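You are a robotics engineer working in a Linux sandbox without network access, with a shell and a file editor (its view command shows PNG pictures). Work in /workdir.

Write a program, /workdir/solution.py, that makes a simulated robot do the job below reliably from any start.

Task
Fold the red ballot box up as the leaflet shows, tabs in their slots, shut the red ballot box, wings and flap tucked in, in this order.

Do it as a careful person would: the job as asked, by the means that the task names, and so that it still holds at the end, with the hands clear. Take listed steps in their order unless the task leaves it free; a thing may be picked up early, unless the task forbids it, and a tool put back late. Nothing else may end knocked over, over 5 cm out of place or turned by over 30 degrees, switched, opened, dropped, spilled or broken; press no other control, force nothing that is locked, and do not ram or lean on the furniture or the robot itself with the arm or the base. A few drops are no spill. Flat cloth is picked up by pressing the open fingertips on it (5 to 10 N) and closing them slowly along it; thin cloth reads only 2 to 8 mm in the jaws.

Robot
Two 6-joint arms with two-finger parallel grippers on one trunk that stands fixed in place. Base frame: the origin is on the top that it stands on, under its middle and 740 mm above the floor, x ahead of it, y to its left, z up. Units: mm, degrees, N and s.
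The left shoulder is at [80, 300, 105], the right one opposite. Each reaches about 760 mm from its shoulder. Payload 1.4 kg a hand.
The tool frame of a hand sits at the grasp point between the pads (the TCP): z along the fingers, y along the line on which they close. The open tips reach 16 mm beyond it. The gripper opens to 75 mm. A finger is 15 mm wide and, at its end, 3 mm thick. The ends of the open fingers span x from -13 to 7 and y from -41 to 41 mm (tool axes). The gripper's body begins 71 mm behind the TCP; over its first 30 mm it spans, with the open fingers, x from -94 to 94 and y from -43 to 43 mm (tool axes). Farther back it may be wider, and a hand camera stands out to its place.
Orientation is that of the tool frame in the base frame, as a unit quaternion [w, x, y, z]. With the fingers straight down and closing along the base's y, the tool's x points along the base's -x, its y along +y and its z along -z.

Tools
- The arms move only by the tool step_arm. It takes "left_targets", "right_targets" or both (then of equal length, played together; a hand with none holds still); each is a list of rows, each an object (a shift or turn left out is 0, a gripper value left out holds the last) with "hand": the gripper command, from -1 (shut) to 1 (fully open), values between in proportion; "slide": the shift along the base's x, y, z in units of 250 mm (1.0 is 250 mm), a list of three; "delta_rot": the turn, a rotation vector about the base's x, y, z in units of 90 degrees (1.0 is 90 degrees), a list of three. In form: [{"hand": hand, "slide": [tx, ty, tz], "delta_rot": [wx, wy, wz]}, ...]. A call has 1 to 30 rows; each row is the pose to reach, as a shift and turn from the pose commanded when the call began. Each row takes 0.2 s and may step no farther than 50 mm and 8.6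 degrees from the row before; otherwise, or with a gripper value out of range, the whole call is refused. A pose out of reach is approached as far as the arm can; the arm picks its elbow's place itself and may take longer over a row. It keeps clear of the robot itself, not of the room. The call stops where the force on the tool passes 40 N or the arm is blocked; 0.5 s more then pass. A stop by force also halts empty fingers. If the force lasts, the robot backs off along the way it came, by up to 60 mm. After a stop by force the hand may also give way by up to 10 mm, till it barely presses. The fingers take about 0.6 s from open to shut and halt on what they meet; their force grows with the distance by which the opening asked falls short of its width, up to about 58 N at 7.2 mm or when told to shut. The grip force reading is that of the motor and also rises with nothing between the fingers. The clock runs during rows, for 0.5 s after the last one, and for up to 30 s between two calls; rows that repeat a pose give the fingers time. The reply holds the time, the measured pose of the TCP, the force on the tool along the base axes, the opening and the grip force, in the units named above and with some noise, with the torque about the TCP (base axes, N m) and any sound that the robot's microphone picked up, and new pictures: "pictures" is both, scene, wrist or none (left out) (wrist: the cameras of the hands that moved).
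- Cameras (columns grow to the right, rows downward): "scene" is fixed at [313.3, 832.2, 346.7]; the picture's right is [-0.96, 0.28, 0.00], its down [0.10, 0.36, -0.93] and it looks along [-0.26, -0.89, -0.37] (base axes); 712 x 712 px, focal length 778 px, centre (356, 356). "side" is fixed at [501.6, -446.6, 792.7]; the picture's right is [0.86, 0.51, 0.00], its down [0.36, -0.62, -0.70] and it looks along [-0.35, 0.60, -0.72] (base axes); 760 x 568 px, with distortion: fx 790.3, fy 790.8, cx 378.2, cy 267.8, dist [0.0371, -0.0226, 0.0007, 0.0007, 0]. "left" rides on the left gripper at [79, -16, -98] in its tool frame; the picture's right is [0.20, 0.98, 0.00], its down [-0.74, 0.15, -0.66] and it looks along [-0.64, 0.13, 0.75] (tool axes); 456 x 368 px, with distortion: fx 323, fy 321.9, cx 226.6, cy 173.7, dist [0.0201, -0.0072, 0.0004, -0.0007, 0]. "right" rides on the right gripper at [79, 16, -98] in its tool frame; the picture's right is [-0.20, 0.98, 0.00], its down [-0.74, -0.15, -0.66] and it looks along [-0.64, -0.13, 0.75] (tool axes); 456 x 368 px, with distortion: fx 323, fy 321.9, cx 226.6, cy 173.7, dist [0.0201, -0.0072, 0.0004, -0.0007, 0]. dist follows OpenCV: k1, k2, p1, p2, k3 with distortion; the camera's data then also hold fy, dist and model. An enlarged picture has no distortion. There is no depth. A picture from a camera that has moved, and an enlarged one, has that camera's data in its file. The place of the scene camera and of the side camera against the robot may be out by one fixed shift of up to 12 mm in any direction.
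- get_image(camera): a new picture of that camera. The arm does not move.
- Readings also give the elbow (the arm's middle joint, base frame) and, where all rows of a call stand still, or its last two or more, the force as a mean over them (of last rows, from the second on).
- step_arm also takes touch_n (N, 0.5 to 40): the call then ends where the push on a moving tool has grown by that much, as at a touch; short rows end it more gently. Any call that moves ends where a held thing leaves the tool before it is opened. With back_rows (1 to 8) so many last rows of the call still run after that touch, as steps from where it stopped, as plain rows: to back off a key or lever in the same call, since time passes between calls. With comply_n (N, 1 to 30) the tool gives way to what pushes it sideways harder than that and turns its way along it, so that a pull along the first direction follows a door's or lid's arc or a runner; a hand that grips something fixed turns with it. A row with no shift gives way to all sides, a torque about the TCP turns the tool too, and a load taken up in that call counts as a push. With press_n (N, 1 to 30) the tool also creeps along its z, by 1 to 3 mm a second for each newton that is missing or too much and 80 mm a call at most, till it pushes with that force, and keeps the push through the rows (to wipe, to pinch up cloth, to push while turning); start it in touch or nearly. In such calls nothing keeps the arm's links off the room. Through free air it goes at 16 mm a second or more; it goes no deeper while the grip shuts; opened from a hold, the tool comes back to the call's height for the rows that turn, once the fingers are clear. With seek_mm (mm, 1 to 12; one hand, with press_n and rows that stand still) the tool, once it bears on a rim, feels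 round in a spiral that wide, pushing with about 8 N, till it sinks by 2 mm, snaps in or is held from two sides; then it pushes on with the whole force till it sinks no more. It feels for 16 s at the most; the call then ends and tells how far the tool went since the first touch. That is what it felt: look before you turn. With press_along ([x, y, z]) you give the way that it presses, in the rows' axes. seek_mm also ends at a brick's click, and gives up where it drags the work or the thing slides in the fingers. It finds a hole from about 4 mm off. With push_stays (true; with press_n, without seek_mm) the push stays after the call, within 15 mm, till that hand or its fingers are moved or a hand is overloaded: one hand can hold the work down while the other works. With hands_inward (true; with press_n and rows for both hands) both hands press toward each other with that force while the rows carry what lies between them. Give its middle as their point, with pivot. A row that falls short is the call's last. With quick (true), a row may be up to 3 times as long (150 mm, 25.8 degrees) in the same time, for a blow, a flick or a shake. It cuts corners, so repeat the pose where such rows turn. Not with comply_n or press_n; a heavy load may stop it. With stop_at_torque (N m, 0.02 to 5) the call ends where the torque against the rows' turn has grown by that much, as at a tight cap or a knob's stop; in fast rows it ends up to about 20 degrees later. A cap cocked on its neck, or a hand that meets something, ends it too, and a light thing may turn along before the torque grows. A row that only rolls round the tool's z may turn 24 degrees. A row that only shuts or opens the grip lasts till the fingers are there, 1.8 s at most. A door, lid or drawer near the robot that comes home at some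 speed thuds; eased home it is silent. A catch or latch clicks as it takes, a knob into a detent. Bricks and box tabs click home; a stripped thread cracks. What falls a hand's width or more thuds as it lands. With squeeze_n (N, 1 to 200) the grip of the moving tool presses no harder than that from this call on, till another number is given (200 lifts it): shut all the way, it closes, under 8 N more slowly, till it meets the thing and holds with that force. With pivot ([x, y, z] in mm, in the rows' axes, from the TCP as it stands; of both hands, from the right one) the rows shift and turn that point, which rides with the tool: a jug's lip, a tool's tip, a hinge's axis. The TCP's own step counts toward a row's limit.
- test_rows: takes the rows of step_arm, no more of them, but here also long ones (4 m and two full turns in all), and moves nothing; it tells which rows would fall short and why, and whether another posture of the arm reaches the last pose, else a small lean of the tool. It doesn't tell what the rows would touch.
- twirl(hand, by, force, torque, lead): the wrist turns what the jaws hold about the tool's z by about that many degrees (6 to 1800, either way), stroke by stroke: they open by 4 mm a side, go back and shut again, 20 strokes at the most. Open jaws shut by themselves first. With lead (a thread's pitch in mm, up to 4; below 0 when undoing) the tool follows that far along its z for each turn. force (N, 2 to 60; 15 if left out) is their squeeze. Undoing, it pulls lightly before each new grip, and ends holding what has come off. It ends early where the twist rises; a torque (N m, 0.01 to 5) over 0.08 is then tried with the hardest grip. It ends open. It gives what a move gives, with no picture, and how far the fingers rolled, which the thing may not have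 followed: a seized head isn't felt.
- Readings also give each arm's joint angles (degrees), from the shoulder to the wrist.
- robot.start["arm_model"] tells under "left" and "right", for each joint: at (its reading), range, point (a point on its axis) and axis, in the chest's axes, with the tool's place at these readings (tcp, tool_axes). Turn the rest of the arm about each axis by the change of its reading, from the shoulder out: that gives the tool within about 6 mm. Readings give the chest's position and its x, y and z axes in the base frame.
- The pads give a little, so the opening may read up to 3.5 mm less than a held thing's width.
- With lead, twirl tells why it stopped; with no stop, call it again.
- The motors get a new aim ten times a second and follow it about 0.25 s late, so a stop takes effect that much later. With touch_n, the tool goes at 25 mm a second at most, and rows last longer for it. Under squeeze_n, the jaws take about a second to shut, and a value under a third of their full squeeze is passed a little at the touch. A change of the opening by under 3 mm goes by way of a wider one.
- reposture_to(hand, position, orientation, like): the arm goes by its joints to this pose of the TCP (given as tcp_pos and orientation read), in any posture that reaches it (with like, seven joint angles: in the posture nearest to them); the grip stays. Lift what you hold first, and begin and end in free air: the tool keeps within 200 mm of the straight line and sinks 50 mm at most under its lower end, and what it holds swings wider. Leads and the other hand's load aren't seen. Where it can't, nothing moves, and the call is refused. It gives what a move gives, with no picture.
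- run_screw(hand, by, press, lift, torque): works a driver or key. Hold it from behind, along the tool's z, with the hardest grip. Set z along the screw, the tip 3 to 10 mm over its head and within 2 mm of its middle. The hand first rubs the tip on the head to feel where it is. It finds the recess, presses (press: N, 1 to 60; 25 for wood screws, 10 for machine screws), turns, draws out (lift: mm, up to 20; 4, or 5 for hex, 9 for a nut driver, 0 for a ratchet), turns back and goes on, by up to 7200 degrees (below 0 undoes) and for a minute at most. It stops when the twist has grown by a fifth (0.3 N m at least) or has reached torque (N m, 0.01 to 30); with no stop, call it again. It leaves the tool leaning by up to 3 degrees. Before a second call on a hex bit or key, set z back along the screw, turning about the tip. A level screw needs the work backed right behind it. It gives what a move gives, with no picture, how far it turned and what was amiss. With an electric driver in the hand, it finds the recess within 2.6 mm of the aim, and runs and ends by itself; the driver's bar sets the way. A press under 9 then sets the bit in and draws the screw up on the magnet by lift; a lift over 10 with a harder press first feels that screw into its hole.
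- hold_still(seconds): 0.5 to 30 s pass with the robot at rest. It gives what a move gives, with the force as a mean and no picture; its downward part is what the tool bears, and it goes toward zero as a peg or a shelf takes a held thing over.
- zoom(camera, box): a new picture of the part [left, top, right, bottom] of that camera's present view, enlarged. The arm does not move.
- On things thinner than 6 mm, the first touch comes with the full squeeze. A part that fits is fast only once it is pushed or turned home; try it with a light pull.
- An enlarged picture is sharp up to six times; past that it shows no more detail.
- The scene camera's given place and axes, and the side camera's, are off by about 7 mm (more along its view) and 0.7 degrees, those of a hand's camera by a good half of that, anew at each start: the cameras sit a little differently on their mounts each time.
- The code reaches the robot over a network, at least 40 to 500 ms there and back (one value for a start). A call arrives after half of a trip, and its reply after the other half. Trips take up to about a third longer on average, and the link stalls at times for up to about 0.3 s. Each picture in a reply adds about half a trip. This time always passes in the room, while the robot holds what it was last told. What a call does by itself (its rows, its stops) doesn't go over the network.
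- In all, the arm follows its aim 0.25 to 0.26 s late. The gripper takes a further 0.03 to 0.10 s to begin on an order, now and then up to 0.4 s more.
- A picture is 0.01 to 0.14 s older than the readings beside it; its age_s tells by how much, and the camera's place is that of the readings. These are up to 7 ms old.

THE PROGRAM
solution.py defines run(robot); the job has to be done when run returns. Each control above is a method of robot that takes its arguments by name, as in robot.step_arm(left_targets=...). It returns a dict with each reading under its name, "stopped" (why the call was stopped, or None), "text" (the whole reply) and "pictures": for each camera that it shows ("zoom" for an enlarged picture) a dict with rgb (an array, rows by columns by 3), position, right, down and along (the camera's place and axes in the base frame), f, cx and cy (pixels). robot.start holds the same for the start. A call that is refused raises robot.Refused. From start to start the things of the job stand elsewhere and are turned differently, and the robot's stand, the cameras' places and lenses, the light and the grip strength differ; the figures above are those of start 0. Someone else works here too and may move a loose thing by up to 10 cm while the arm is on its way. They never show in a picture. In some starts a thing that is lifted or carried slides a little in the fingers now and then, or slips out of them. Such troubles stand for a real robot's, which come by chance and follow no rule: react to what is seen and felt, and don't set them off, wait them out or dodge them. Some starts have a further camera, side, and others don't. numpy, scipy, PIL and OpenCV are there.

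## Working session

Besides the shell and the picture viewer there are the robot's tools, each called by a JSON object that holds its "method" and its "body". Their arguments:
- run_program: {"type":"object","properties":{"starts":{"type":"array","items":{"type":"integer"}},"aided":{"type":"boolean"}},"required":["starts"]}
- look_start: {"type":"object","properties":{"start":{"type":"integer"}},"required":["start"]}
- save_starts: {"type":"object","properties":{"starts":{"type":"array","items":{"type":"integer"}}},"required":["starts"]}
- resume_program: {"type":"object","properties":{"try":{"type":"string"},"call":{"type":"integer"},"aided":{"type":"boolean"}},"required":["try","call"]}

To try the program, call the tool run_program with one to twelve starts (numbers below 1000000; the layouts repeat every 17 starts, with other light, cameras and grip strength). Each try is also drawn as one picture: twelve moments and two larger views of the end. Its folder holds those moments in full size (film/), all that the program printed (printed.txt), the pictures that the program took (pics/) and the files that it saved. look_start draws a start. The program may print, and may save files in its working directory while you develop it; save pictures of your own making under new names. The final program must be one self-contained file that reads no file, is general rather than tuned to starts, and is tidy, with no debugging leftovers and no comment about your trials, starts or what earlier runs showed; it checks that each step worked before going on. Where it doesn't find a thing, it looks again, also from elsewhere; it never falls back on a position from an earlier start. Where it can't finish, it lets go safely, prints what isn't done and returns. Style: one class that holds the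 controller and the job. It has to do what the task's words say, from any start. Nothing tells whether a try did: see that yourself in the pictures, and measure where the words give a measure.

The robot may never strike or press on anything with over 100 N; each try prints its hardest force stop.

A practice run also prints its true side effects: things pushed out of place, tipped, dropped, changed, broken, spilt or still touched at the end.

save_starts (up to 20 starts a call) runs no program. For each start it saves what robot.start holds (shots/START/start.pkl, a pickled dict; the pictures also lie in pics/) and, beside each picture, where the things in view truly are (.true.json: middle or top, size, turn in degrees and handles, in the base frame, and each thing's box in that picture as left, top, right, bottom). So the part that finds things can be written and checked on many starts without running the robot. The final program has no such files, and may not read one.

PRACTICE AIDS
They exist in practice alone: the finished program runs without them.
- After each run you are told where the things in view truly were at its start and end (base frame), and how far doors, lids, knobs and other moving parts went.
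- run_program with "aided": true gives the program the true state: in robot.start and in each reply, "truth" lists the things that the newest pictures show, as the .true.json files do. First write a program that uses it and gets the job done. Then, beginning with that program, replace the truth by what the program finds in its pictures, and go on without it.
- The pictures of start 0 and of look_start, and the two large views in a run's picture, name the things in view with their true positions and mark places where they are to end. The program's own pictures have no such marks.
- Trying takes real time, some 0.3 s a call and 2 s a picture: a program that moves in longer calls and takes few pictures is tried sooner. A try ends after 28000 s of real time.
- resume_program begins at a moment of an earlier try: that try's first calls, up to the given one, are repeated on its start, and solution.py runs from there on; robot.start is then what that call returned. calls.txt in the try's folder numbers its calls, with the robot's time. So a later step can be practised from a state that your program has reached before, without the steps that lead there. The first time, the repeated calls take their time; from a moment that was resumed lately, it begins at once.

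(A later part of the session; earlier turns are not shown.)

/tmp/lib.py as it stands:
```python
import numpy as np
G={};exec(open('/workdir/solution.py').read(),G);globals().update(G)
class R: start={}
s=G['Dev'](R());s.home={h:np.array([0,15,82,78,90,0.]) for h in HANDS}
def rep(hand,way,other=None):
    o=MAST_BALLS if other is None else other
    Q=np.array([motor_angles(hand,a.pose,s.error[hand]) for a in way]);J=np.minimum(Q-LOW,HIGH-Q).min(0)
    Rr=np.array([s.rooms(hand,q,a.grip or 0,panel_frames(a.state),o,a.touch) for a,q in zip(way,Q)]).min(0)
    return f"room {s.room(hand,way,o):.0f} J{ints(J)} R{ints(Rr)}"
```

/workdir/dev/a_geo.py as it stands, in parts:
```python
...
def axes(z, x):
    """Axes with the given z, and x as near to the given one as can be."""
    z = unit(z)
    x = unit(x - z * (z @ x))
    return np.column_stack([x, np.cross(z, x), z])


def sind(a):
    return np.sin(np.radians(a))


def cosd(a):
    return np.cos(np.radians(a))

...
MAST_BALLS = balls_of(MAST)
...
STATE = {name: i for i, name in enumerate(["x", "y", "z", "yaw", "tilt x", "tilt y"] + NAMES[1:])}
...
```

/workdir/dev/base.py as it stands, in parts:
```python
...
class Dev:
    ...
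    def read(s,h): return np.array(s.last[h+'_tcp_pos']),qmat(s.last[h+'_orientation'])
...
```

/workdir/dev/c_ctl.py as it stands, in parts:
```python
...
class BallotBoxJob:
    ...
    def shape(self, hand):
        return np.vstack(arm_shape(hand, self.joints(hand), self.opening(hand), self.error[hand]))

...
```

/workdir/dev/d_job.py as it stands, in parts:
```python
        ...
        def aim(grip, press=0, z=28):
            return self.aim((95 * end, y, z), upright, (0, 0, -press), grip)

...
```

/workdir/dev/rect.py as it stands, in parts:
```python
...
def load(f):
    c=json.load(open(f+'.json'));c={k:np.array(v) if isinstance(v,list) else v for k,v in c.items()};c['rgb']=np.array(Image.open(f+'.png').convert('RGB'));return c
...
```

```bash
cd /workdir; for r in 030 031 035 038 039 044 048; do echo == $r; sed -n '/^def run(robot)/,/^STATE_BLOB/p' runs/${r}*/solution.py | grep -v STATE_BLOB| cut -c1-260 | tail -n +3| head -20; grep -v lack runs/${r}*/printed.txt | cut -c1-200 | head -40; done | tail -n +26
```

```text
 plan left [79,42,113,17,41,20] z [64,-0,-77] x [-77,0,-64] q [52,-4,135,23,59,-37] 0.5s
ear#175 L[-68,-29,22]f[-1,-0,0]g0 R[36,-54,24]f[1,-0,1]g2 [219,-64,2] -100/0 F=89 B=79 L=-8 fe+=-2 be+=-12 fe-=148 be-=-12
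look#178  [219,-64,2] -100/0 F=89 B=79 L=-8 fe+=-2 be+=-12 fe-=79 be-=-12
 plan left [46,120,105,36,46,6] z [63,44,-64] x [57,-82,-0] q [38,0,148,-14,70,75] 0.4s
ear#192 L[-64,36,27]f[-1,-0,1]g0 R[34,-59,24]f[-0,0,1]g2 [214,-63,2] -99/0 F=91 B=69 L=-8 fe+=-2 be+=-12 fe-=79 be-=157
look#195  [214,-63,2] -99/0 F=91 B=69 L=-8 fe+=-2 be+=-12 fe-=79 be-=92
CHECK ears call 195 t 368.3 real 94
 plan left [74,47,180,68,25,35] z [81,-0,-59] x [0,-100,0] q [27,-1,125,36,38,32] 0.1s
tilt#198 L[-246,-3,39]f[1,-1,0]g0 R[40,-55,35]f[-1,-0,4]g2 [214,-67,19] -99/7 F=89 B=69 L=-8 fe+=-2 be+=-10 o+=3 t+=4 fe-=79 be-=92
side#207 L[-95,-1,112]f[-1,-2,0]g0 R[38,-54,23]f[3,-1,4]g2 [215,-69,2] -100/0 F=89 B=70 L=-8 fe+=-2 be+=-10 fe-=89 be-=92 o-=82 t-=14 i-=6
look#210  [215,-69,2] -100/0 F=89 B=70 L=-8 fe+=-2 be+=-10 fe-=85 be-=92 o-=41 t-=7
CHECK side call 210 t 388.1 real 135
 plan left [76,51,93,14,47,15] z [0,0,-100] x [0,-100,0] q [52,21,100,59,87,44] 0.1s
pinch#225 L[-87,-8,33]f[-3,1,21]g30 R[34,-56,23]f[2,-0,5]g2 [215,-69,2] -100/0 F=90 B=70 L=-8 fe+=-2 be+=-10 fe-=90 be-=89 o-=90 t-=31 i-=113
look#229  [226,-44,20] -99/8 F=92 B=71 L=-8 fe+=-2 be+=-10 o+=3 t+=2 fe-=89 be-=87 o-=84 t-=28 i-=86
CHECK roll call 229 t 414.8 real 187
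== 035
    s.travel('left',s.home['left']);g=(238,-25,-108);s.carry(g)
    s.let_go();s.look()
    s.take_hold('right',g,(-38,),(45,));s.carry(g);s.move(right=s.held_aim(press=4));s.look()
    s.nudge_back('left',-1);s.look();s.check('nudge')
    s.roll_side('left',-1);s.check('roll')

look#226  [237,-30,2] -109/0 F=82 B=82 L=-6 fe+=-2 be+=-10 fe-=79 be-=92 o-=39 t-=7?
look#235  [235,-30,2] -109/0 F=90 B=81 L=-6 fe+=-2 be+=-10 fe-=85 be-=92 o-=37 t-=7
nudge#239 L[-124,40,131]f[-2,3,1]g0 R[42,-54,26]f[1,-1,3]g2 [236,-30,4] -108/3 F=92 B=92 L=3 fe+=-2 be+=-10 fe-=88 be-=92 o-=37 t-=7 w-=8
look#242  [236,-30,2] -108/0 F=90 B=85 L=-3 fe+=-2 be+=-10 fe-=85 be-=92 o-=37 t-=7
CHECK nudge call 242 t 436.6 real 73
pinch#257 L[-96,-6,29]f[-6,-1,16]g9 R[43,-55,25]f[3,-1,7]g2 [236,-31,2] -109/0 F=90 B=85 L=-3 fe+=-2 be+=-10 fe-=90 be-=90 o-=90 t-=69 i-=111
look#261  [236,-29,2] -108/0 F=90 B=85 L=-3 fe+=-2 be+=-10 fe-=87 be-=87 o-=52 t-=55 i-=60
CHECK roll call 261 t 465.0 real 132
== 038
    way = s.roomiest('left', s.roll_ways(-1), enough=18)
    s.seat_tabs('left',-1,way[-1]);s.check('roll')
    s.travel('left',s.home['left'])
    g=(238,25,-72);s.carry(g);s.let_go();s.travel('right',s.home['right']);s.look()
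    s.take_hold('left',g,(38,),(-38,));s.carry(g);s.move(left=s.held_aim(press=4));s.look()
    for w in('front','back'): s.fold_ear('right',w,1)
    s.look();s.check('ears2')
    s.raise_side('right',1);s.look();s.check('side2')
    s.roll_side('right',1);s.check('roll2')
    if not OFFLINE: return
    s.travel('right',s.home['right'])
    g=(238,0,-92);s.carry(g);s.move(left=s.held_aim(press=4));s.look()
    s.crease_flap('right',1);s.fold_wing('right',1)
    s.travel('right',s.home['right']);s.let_go();s.travel('left',s.home['left']);s.look()
    s.take_hold('right',g,(-38,),(38,));s.carry(g);s.move(right=s.held_aim(press=4));s.look()
    s.fold_wing('left',-1);s.travel('left',s.home['left']);s.let_go();s.travel('right',s.home['right']);s.look()
    s.tuck_flap('left',1)

TEXT 254 ['stopped in row 9 (left hand): the held thing left the tool; the commanded pose is now the measured one']
TEXT 255 ['heard: click, click']
seat#255 L[-97,-21,16]f[1,1,2]g11 [236,-29,2] -108/0 F=89 B=85 L=-3 fe+=-2 be+=-10 fe-=90 be-=90 o-=90 t-=85 i-=95
look#259  [236,-29,2] -108/0 F=89 B=85 L=-3 fe+=-2 be+=-10 fe-=90 be-=90 o-=90 t-=85 i-=94
CHECK roll call 259 t 464.9 real 27
look#269  [239,29,2] -71/0 F=90? B=84 L=-4 fe+=-2 be+=-10 fe-=90 be-=90 o-=90 t-=85 i-=94
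look#279  [238,23,2] -72/0 F=90 B=84 L=-4 fe+=-2 be+=-10 fe-=90 be-=90 o-=90 t-=85 i-=94
ear#290 L[-37,-57,24]f[-1,1,4]g2 R[67,-28,23]f[1,1,2]g0 [238,23,2] -71/0 F=90 B=84 L=-4 fe+=145 be+=-10 fe-=90 be-=90 o-=90 t-=85 i-=94
ear#301 L[-37,-59,24]f[1,1,5]g2 R[64,34,24]f[0,-0,-1]g0 [235,21,2] -73/0 F=90 B=84 L=-4 fe+=65 be+=153 fe-=90 be-=90 o-=90 t-=85 i-=94
look#304  [235,21,2] -73/0 F=90 B=84 L=-4 fe+=65 be+=83 fe-=90 be-=90 o-=90 t-=85 i-=94
CHECK ears2 call 304 t 539.8 real 181
tilt#307 L[-44,-58,30]f[1,-0,0]g2 R[234,17,54]f[-0,-0,1]g0 [233,23,14] -73/7 
side#316 L[-39,-55,24]f[-0,1,4]g2 R[99,-0,109]f[1,1,-0]g0 [237,25,2] -72/0 F=89 B=84 L=-4 fe+=66 be+=83 t+=19 fe-=90 be-=90 o-=90 t-=85 i-=94
look#319  [237,25,2] -72/0 
CHECK side2 call 319 t 560.7 real 224
Traceback (most recent call last):
  File "solution.py", line 1458, in run
    s.roll_side('right',1);s.check('roll2')
    ~~~~~~~~~~~^^^^^^^^^^^
  File "solution.py", line 1232, in roll_side
    way = self.roomiest(hand, self.roll_ways(end), enough=18)
  File "solution.py", line 1413, in roomiest
    t=time.time();w=super().roomiest(hand,ways,other,*a,**k);o=s.shape(OTHER[hand]) if other is None else other
                    ~~~~~~~~~~~~~~~~^^^^^^^^^^^^^^^^^^^^^^^^
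  File "solution.py", line 749, in roomiest
    raise Unfinished(f"the {hand} hand has no room to work")
<run_path>.Unfinished: the right hand has no room to work
== 039
    s.fold_ear('right','front',1)
    s.look();s.check('ears2')
    s.raise_side('right',1);s.look();s.check('side2')
    s.roll_side('right',1);s.check('roll2')

ear#311 L[-37,-56,24]f[-1,1,4]g2 R[62,-37,20]f[1,2,-0]g0 [235,21,2] -73/0 F=90 B=84 L=-4 fe+=158 be+=83 fe-=90? be-=90 o-=90 t-=85 i-=94
earback#313 L[-37,-56,24]f[-1,0,6]g2 R[97,-0,36]f[-0,1,-1]g0 [235,21,2] -73/0 F=90 B=84 L=-4 fe+=85 be+=83 fe-=90? be-=90 o-=90 t-=85 i-=94
earout#315 L[-37,-56,24]f[-2,1,7]g2 R[126,-7,61]f[0,0,-1]g0 [235,21,2] -73/0 F=90 B=84 L=-4 fe+=81 be+=83 fe-=90? be-=90 o-=90 t-=85 i-=94
look#317  [235,21,2] -73/0 
CHECK ears2 call 317 t 555.3 real 58
tilt#320 L[-44,-58,30]f[1,0,1]g2 R[232,15,55]f[-1,-0,0]g0 [233,23,14] -73/7 F=90 B=84 L=-4 fe+=81 be+=83 fe-=90 be-=90 o-=90 t-=85 i-=94
side#329 L[-39,-56,24]f[-2,-0,4]g2 R[97,0,110]f[2,2,-0]g0 [235,24,2] -72/0 F=90 B=84 L=-4 fe+=89 be+=89 o+=85 t+=7 i+=6 fe-=90? be-=90 o-=90 t-=85 i-=94
look#332  [235,24,2] -72/0 F=90 B=84 L=-4 fe+=88 be+=83 o+=42 fe-=90? be-=90 o-=90 t-=85 i-=94
CHECK side2 call 332 t 578.0 real 128
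TEXT 344 ['stopped in row 5 (right hand): the held thing left the tool; the commanded pose is now the measured one']
seat#345 R[94,-22,24]f[-1,1,4]g11 [235,24,2] -72/0 F=90 B=85 L=-4 fe+=90 be+=90 o+=90 t+=70 i+=108 fe-=90? be-=90 o-=90 t-=85 i-=94
seat#346 R[93,-22,24]f[-1,0,11]g8 [235,24,2] -72/0 F=90 B=85 L=-4 fe+=90 be+=90 o+=90 t+=69 i+=111 fe-=90? be-=90 o-=90 t-=85 i-=94
seat#347 R[96,-32,8]f[4,-1,2]g12 [235,23,2] -73/0 F=90 B=85 L=-4 fe+=90 be+=90 o+=90 t+=70 i+=110 fe-=90? be-=90 o-=90 t-=85 i-=94
seat#348 R[98,-31,11]f[8,-2,4]g16 [236,24,3] -72/1 F=90 B=85 L=-4 fe+=90 be+=90 o+=90 t+=74 i+=107 fe-=90? be-=90 o-=90 t-=85 i-=94
look#352  [235,24,3] -73/0 F=90 B=85 L=-4 fe+=90 be+=90 o+=90 t+=75 i+=104 fe-=90? be-=90 o-=90 t-=85 i-=94
CHECK roll2 call 352 t 610.5 real 227
== 044
    hand,end,last='right',1,s.last
    upright, y = s.box_axes().T @ last.pose[1], s.to_box(last.pose[0])[1]
    def aim(grip, z, press, lean=0):
        return s.aim((95 * end, y, z), turn(y=-end * lean) @ upright, (0, 0, -press), grip)
    def rep(tag):
        s.close(tag,'side',(95,0,40),70)
        print(tag,s.n,ints(s.tip(hand)),ints(s.force(hand)),s.opening(hand),s.reading[hand+'_grip_force'],[s.truth[n]['now'] for n in('outer+','top+','inner+')],s.truth['']['centre'])
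    rep('start')
    s.move(hold=3,right=aim(7,28,0));rep('pinch')
    for f in (12,20,28):
        s.move(4,hold=2,right=aim(7,28,f));rep(f'f{f}')
    s.move(hold=2,right=aim(10.2,28,28));rep('g10')
    s.move(hold=1,right=aim(13,12,0));rep('g13')
    s.move(hold=3,right=aim(30,24,0));rep('open')
    s.move(right=aim(30,95,0));rep('up')
    ways=([s.aim((94*end,y,66),turn(x=sl)@turn(y=lean*end)@axes((0,0,-1),(sd,0,0)),(0,0,-15),0,touch=['outer+','top+','inner+','front ear+','back ear+'])] for lean in(0,10) for sl in (0,10,20) for y in(0,) for sd in(1,-1))
    s.box[STATE['top+']]=85;s.box[STATE['inner+']]=95;s.box[STATE['outer+']]=s.box[STATE['front ear+']]=s.box[STATE['back ear+']]=90
    s.verbose=1;a=s.roomiest(hand,ways,enough=18)[0];s.verbose=0
    s.press(hand,a);rep('press')
    s.lift_off(hand);s.look();s.check('roll2')
start 344 [90,-20,26] [7,-1,7] 18.7 34.0 [90.1, 83.6, 79.3] [235.0, 24.0, 2.0]
pinch 346 [96,-20,34] [3,-1,-5] 8.7 28.3 [90.4, 69.0, 111.0] [236.0, 20.0, 5.0]
f12 348 [95,-18,35] [2,-1,3] 8.8 28.6 [90.4, 69.3, 110.7] [236.0, 21.0, 4.0]
f20 350 [94,-19,31] [2,1,7] 9.4 31.4 [90.4, 70.6, 109.5] [235.0, 22.0, 2.0]
f28 352 [94,-19,31] [1,2,16] 9.4 31.1 [90.4, 70.6, 109.4] [235.0, 22.0, 2.0]
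TEXT 353 ['heard: click, click']
g10 354 [97,-35,12] [-1,2,5] 10.9 5.0 [90.4, 79.7, 100.6] [234.0, 20.0, 2.0]
g13 356 [94,-25,18] [2,0,-2] 13.1 0.7 [90.4, 79.9, 99.3] [235.0, 22.0, 2.0]
open 358 [86,-15,34] [1,0,-1] 30.0 0.0 [89.7, 80.0, 99.3] [235.0, 22.0, 2.0]
up 360 [83,-12,108] [0,0,-1] 30.0 0.1 [89.6, 80.2, 99.1] [235.0, 22.0, 2.0]
 plan right [31,156,208,52,104,28] z [-17,0,-98] x [-98,-0,17] q [34,5,118,63,86,108] 0.0s
press 364 [93,6,70] [-0,1,12] 0.1 40.4 [89.6, 80.8, 98.4] [235.0, 22.0, 2.0]
look#367  [235,22,2] -72/0 F=90 B=85 L=-4 fe+=90? be+=90 o+=90 t+=81 i+=98 fe-=90? be-=90 o-=90 t-=85 i-=94
CHECK roll2 call 367 t 632.3 real 103
== 048
    g=(225,15,-77)
    steps = [(x, y, z, grip, 0, 0) for x, y, z, grip in ((150, 215, 26, 60), (68, 176, 28, 60), (68, 176, 0, 0))]
    way = s.roomiest('right', s.beside_lid(1, steps, ["lid", "flap"]), MAST_BALLS,enough=14)
    s.push_flap('right',1,way,np.zeros(3))
    for h in HANDS: s.travel(h,s.home[h])
    s.look();s.check('flap')
    s.take_hold('left',g,(38,),(-38,));s.carry(g);s.move(left=s.held_aim(press=6));s.look()
    s.fold_wing('right',1);s.check('wing1')
    s.travel('right',s.home['right'])
    g=(225,-15,-103);s.carry(g);s.let_go();s.travel('left',s.home['left']);s.look()
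    s.take_hold('right',g,(-38,),(38,));s.carry(g);s.move(right=s.held_aim(press=6));s.look()
    s.fold_wing('left',-1);s.travel('left',s.home['left'])
    s.carry((238,0,-92));s.let_go();s.travel('right',s.home['right'])
    s.look();s.check('wings')
    s.tuck_flap('left',1)

   drift [-0,0,1]
   drift [0,-6,1]
   drift [1,-11,-1]
   drift [2,-15,-1]
   drift [2,-17,-2]
   drift [2,-18,-2]
   drift [2,-18,-2]
look#407  [214,16,2] -74/0 F=90 B=88 P=14
CHECK flap call 407 t 692.4 real 102
look#416  [223,14,2] -77/0 
pinch#425 R[56,50,107]f[2,-1,1]g14 [222,14,2] -77/0 F=90 B=90 P=14 w+=162
look#429  [222,14,2] -77/0 F=90 B=90 P=14 w+=87
CHECK wing1 call 429 t 729.5 real 177
look#438  [224,-17,2] -103/0 
look#447  [223,-19,2] -104/0 
pinch#458 L[-56,48,105]f[-3,-1,-0]g14 [222,-19,2] -103/0 F=90 B=91 P=14 w+=87 w-=162
look#462  [222,-19,2] -103/0 F=90 B=91 P=14 w+=87 w-=89
look#471  [234,-4,2] -93/0 
CHECK wings call 471 t 813.7 real 348
pin#480 L[-309,130,134]f[-0,-1,-0]g74 R[136,1,9]f[-0,1,7]g0 [234,-4,2] -92/0 
look#506  [197,-14,2] -105/0 F=90 B=91 L=71 P=13 w+=89 w-=89
CHECK tucked call 506 t 859.1 real 446
shut#514 L[1,-29,67]f[1,1,7]g0 R[114,63,9]f[-0,1,6]g0 [194,-11,2] -108/0 F=90 B=91 L=88 P=13 w+=89 w-=89
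```

View /workdir/runs/030_start11/film.png

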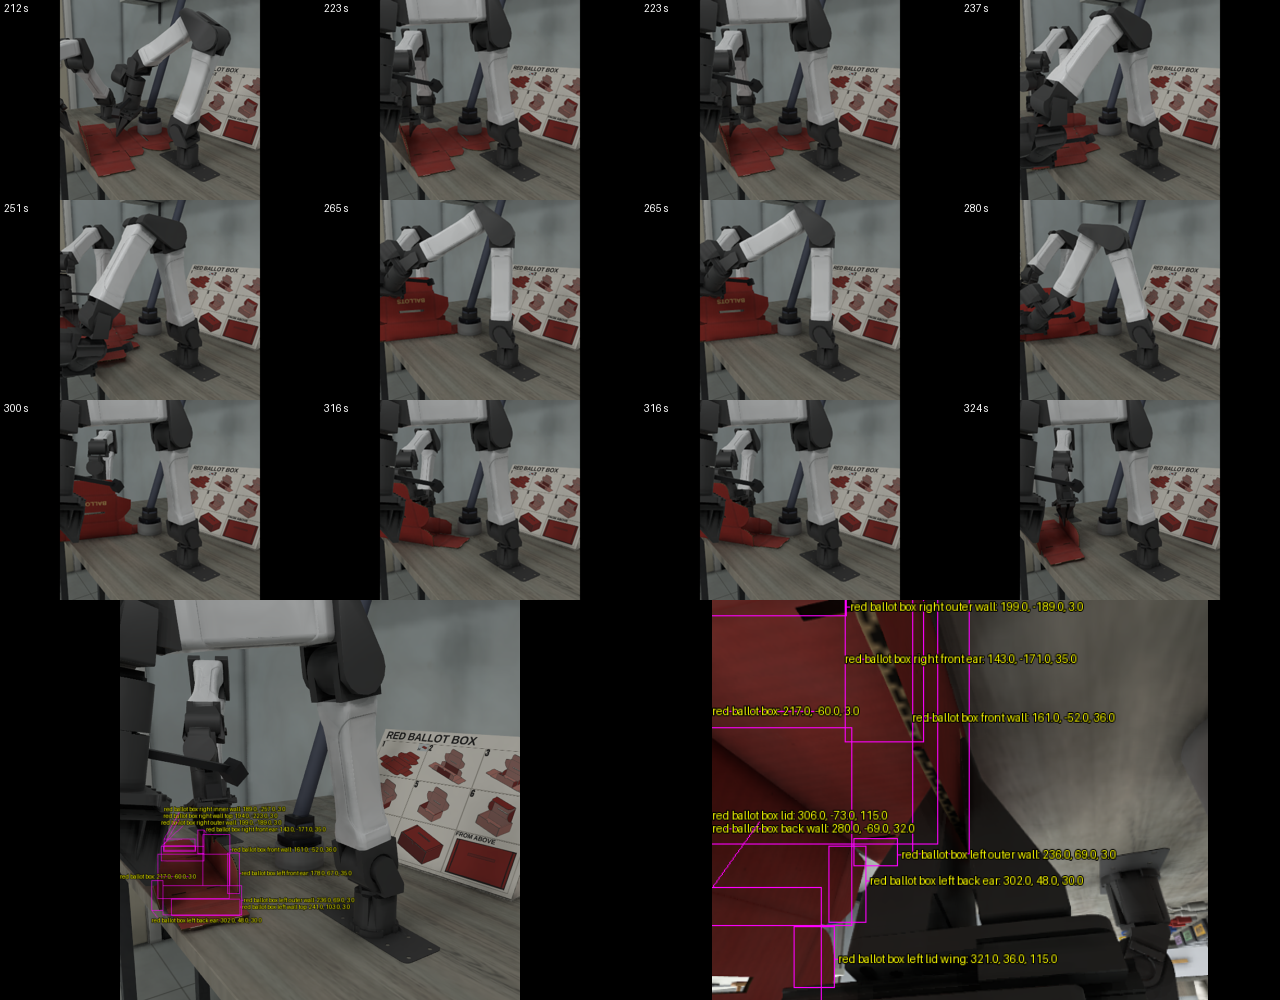

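```bash
cd /workdir
./mk 030 back; cat > /tmp/r1.py <<'E'
exec(open('/tmp/lib.py').read())
s.error={k:0*v for k,v in s.error.items()};s.box[STATE['front']]=90
def room(hand,x,lean,side,box):
    r=axes((sind(lean),0,-cosd(lean)),(side,0,0))
    a=s.aim((x,-56.5,24),r,grip=44,box=np.array([box[0],box[1],0,box[2]]),touch=['front'])
    return s.room(hand,[a],MAST_BALLS)
route=[(205,-95,-15),(215,-85,-30),(225,-70,-45),(238,-55,-60),(238,-45,-75),(238,-35,-90),(238,-25,-108)]
for x,lean in((0,0),(35,-20),(45,-38),(45,-30),(0,20)):
    for side in(1,-1):
        print(x,lean,side,[round(room('right',x,lean,side,b)) for b in route])
print()
route=[(275,20,55),(275,20,70),(275,20,90),(275,20,118),(230,20,90),(205,20,80),(205,-20,50),(205,-60,20),(205,-95,-15)]
for x,lean in((0,0),(0,20),(0,-20)):
    for side in(1,-1):
        print(x,lean,side,[round(room('right',x,lean,side,b)) for b in route])
E
python3 /tmp/r1.py; python3 - <<'E'
import pickle,numpy as np,json,glob
np.set_printoptions(precision=2,suppress=True)
for n in range(17):
    st=pickle.load(open(f'/workdir/shots/{n}/start.pkl','rb'))
    o=''
    for c in('scene','side'):
        p=st['pictures'].get(c)
        if p is None: o+=' no side';continue
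        R=np.array([p['right'],p['down'],p['along']]);u=[]
        for w in((238,0,30),(300,0,200),(238,110,30),(238,-110,30)):
            l=R@(np.array(w)-p['position']);u.append((int(l[0]/l[2]*p['f']+p['cx']),int(l[1]/l[2]*p['f']+p['cy'])))
        o+=f" {c} {np.round(p['position']).astype(int)} {p['rgb'].shape[:2]} {u[:2]}"
    print(n,o)
E
```

```text
/workdir/runs/030_start11/ck_back.pkl call 145
0 0 1 [32, 32, 32, 32, 33, 33, 34]
0 0 -1 [31, 32, 32, 25, -38, -100, -169]
35 -20 1 [-37, 15, 30, 30, 30, 31, 31]
35 -20 -1 [23, 22, 22, 21, 21, -60, -161]
45 -38 1 [-84, -43, 13, 22, 20, 19, 19]
45 -38 -1 [12, 11, 11, 10, 10, -28, -156]
45 -30 1 [-66, -20, 28, 28, 29, 30, 30]
45 -30 -1 [19, 19, 19, 19, 18, -38, -157]
0 20 1 [15, 16, 17, 18, 19, 20, 8]
0 20 -1 [30, 30, 30, -21, -73, -121, -173]

0 0 1 [-161, -113, -52, 27, -68, -108, -178, -83, 32]
0 0 -1 [36, 36, 37, 37, 36, 35, 33, 32, 31]
0 20 1 [-158, -104, -37, 20, -52, -97, -176, -53, 15]
0 20 -1 [31, 31, 32, 33, 31, 30, 29, 30, 30]
0 -20 1 [-167, -127, -76, -2, -90, -125, -180, -111, -14]
0 -20 -1 [-74, -71, -65, -27, -32, -21, 13, 19, 17]
0  scene [313 832 347] (712, 712) [(214, 347), (143, 199)] side [ 502 -447  793] (568, 760) [(376, 407), (431, 334)]
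1  scene [ 255   22 1012] (712, 712) [(346, 427), (322, 474)] side [-321  813  946] (568, 760) [(365, 292), (332, 199)]
2  scene [ 205 -840  340] (712, 712) [(453, 398), (507, 277)] side [ 628  728 1013] (568, 760) [(360, 391), (320, 330)]
3  scene [ 385 1091  599] (712, 712) [(228, 442), (168, 320)] side [ 771 -473 1056] (568, 760) [(415, 380), (448, 339)]
4  scene [-727  622  586] (712, 712) [(357, 401), (330, 264)] side [ -49 -491  784] (568, 760) [(410, 321), (465, 209)]
5  scene [295 793 387] (712, 712) [(240, 350), (173, 216)] side [ 871 -503  976] (568, 760) [(362, 350), (389, 295)]
6  scene [ 525 1437  709] (712, 712) [(260, 400), (217, 306)] side [-86 530 782] (568, 760) [(334, 286), (280, 174)]
7  scene [ 392 -747  435] (712, 712) [(532, 457), (616, 301)] side [ 612  602 1073] (568, 760) [(309, 364), (265, 319)]
8  scene [  511 -1000   641] (712, 712) [(409, 429), (466, 308)] side [ 695  907 1324] (568, 760) [(346, 331), (315, 289)]
9  scene [335 784 382] (712, 712) [(187, 402), (106, 244)] side [ 751 1736 1160] (568, 760) [(335, 284), (311, 232)]
10  scene [  621 -1011   562] (712, 712) [(467, 408), (525, 284)] side [  4 643 688] (568, 760) [(335, 331), (276, 210)]
11  scene [492 787 324] (712, 712) [(117, 480), (39, 318)] side [ 558 -372  846] (568, 760) [(388, 399), (435, 348)]
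12  scene [ 383 -756  439] (712, 712) [(464, 387), (534, 248)] side [ 659  552 1084] (568, 760) [(327, 362), (287, 320)]
13  scene [352  10 989] (712, 712) [(324, 455), (332, 498)] side [ 556  583 1122] (568, 760) [(325, 362), (281, 321)]
14  scene [ 400 1059  659] (712, 712) [(206, 378), (142, 260)] side [ 616 -329  771] (568, 760) [(417, 390), (465, 332)]
15  scene [  512 -1036   598] (712, 712) [(508, 376), (572, 254)] side [-12 630 697] (568, 760) [(332, 320), (273, 199)]
16  scene [ 503 1097  499] (712, 712) [(170, 417), (107, 288)] side [553 347 824] (568, 760) [(238, 379), (174, 342)]
```

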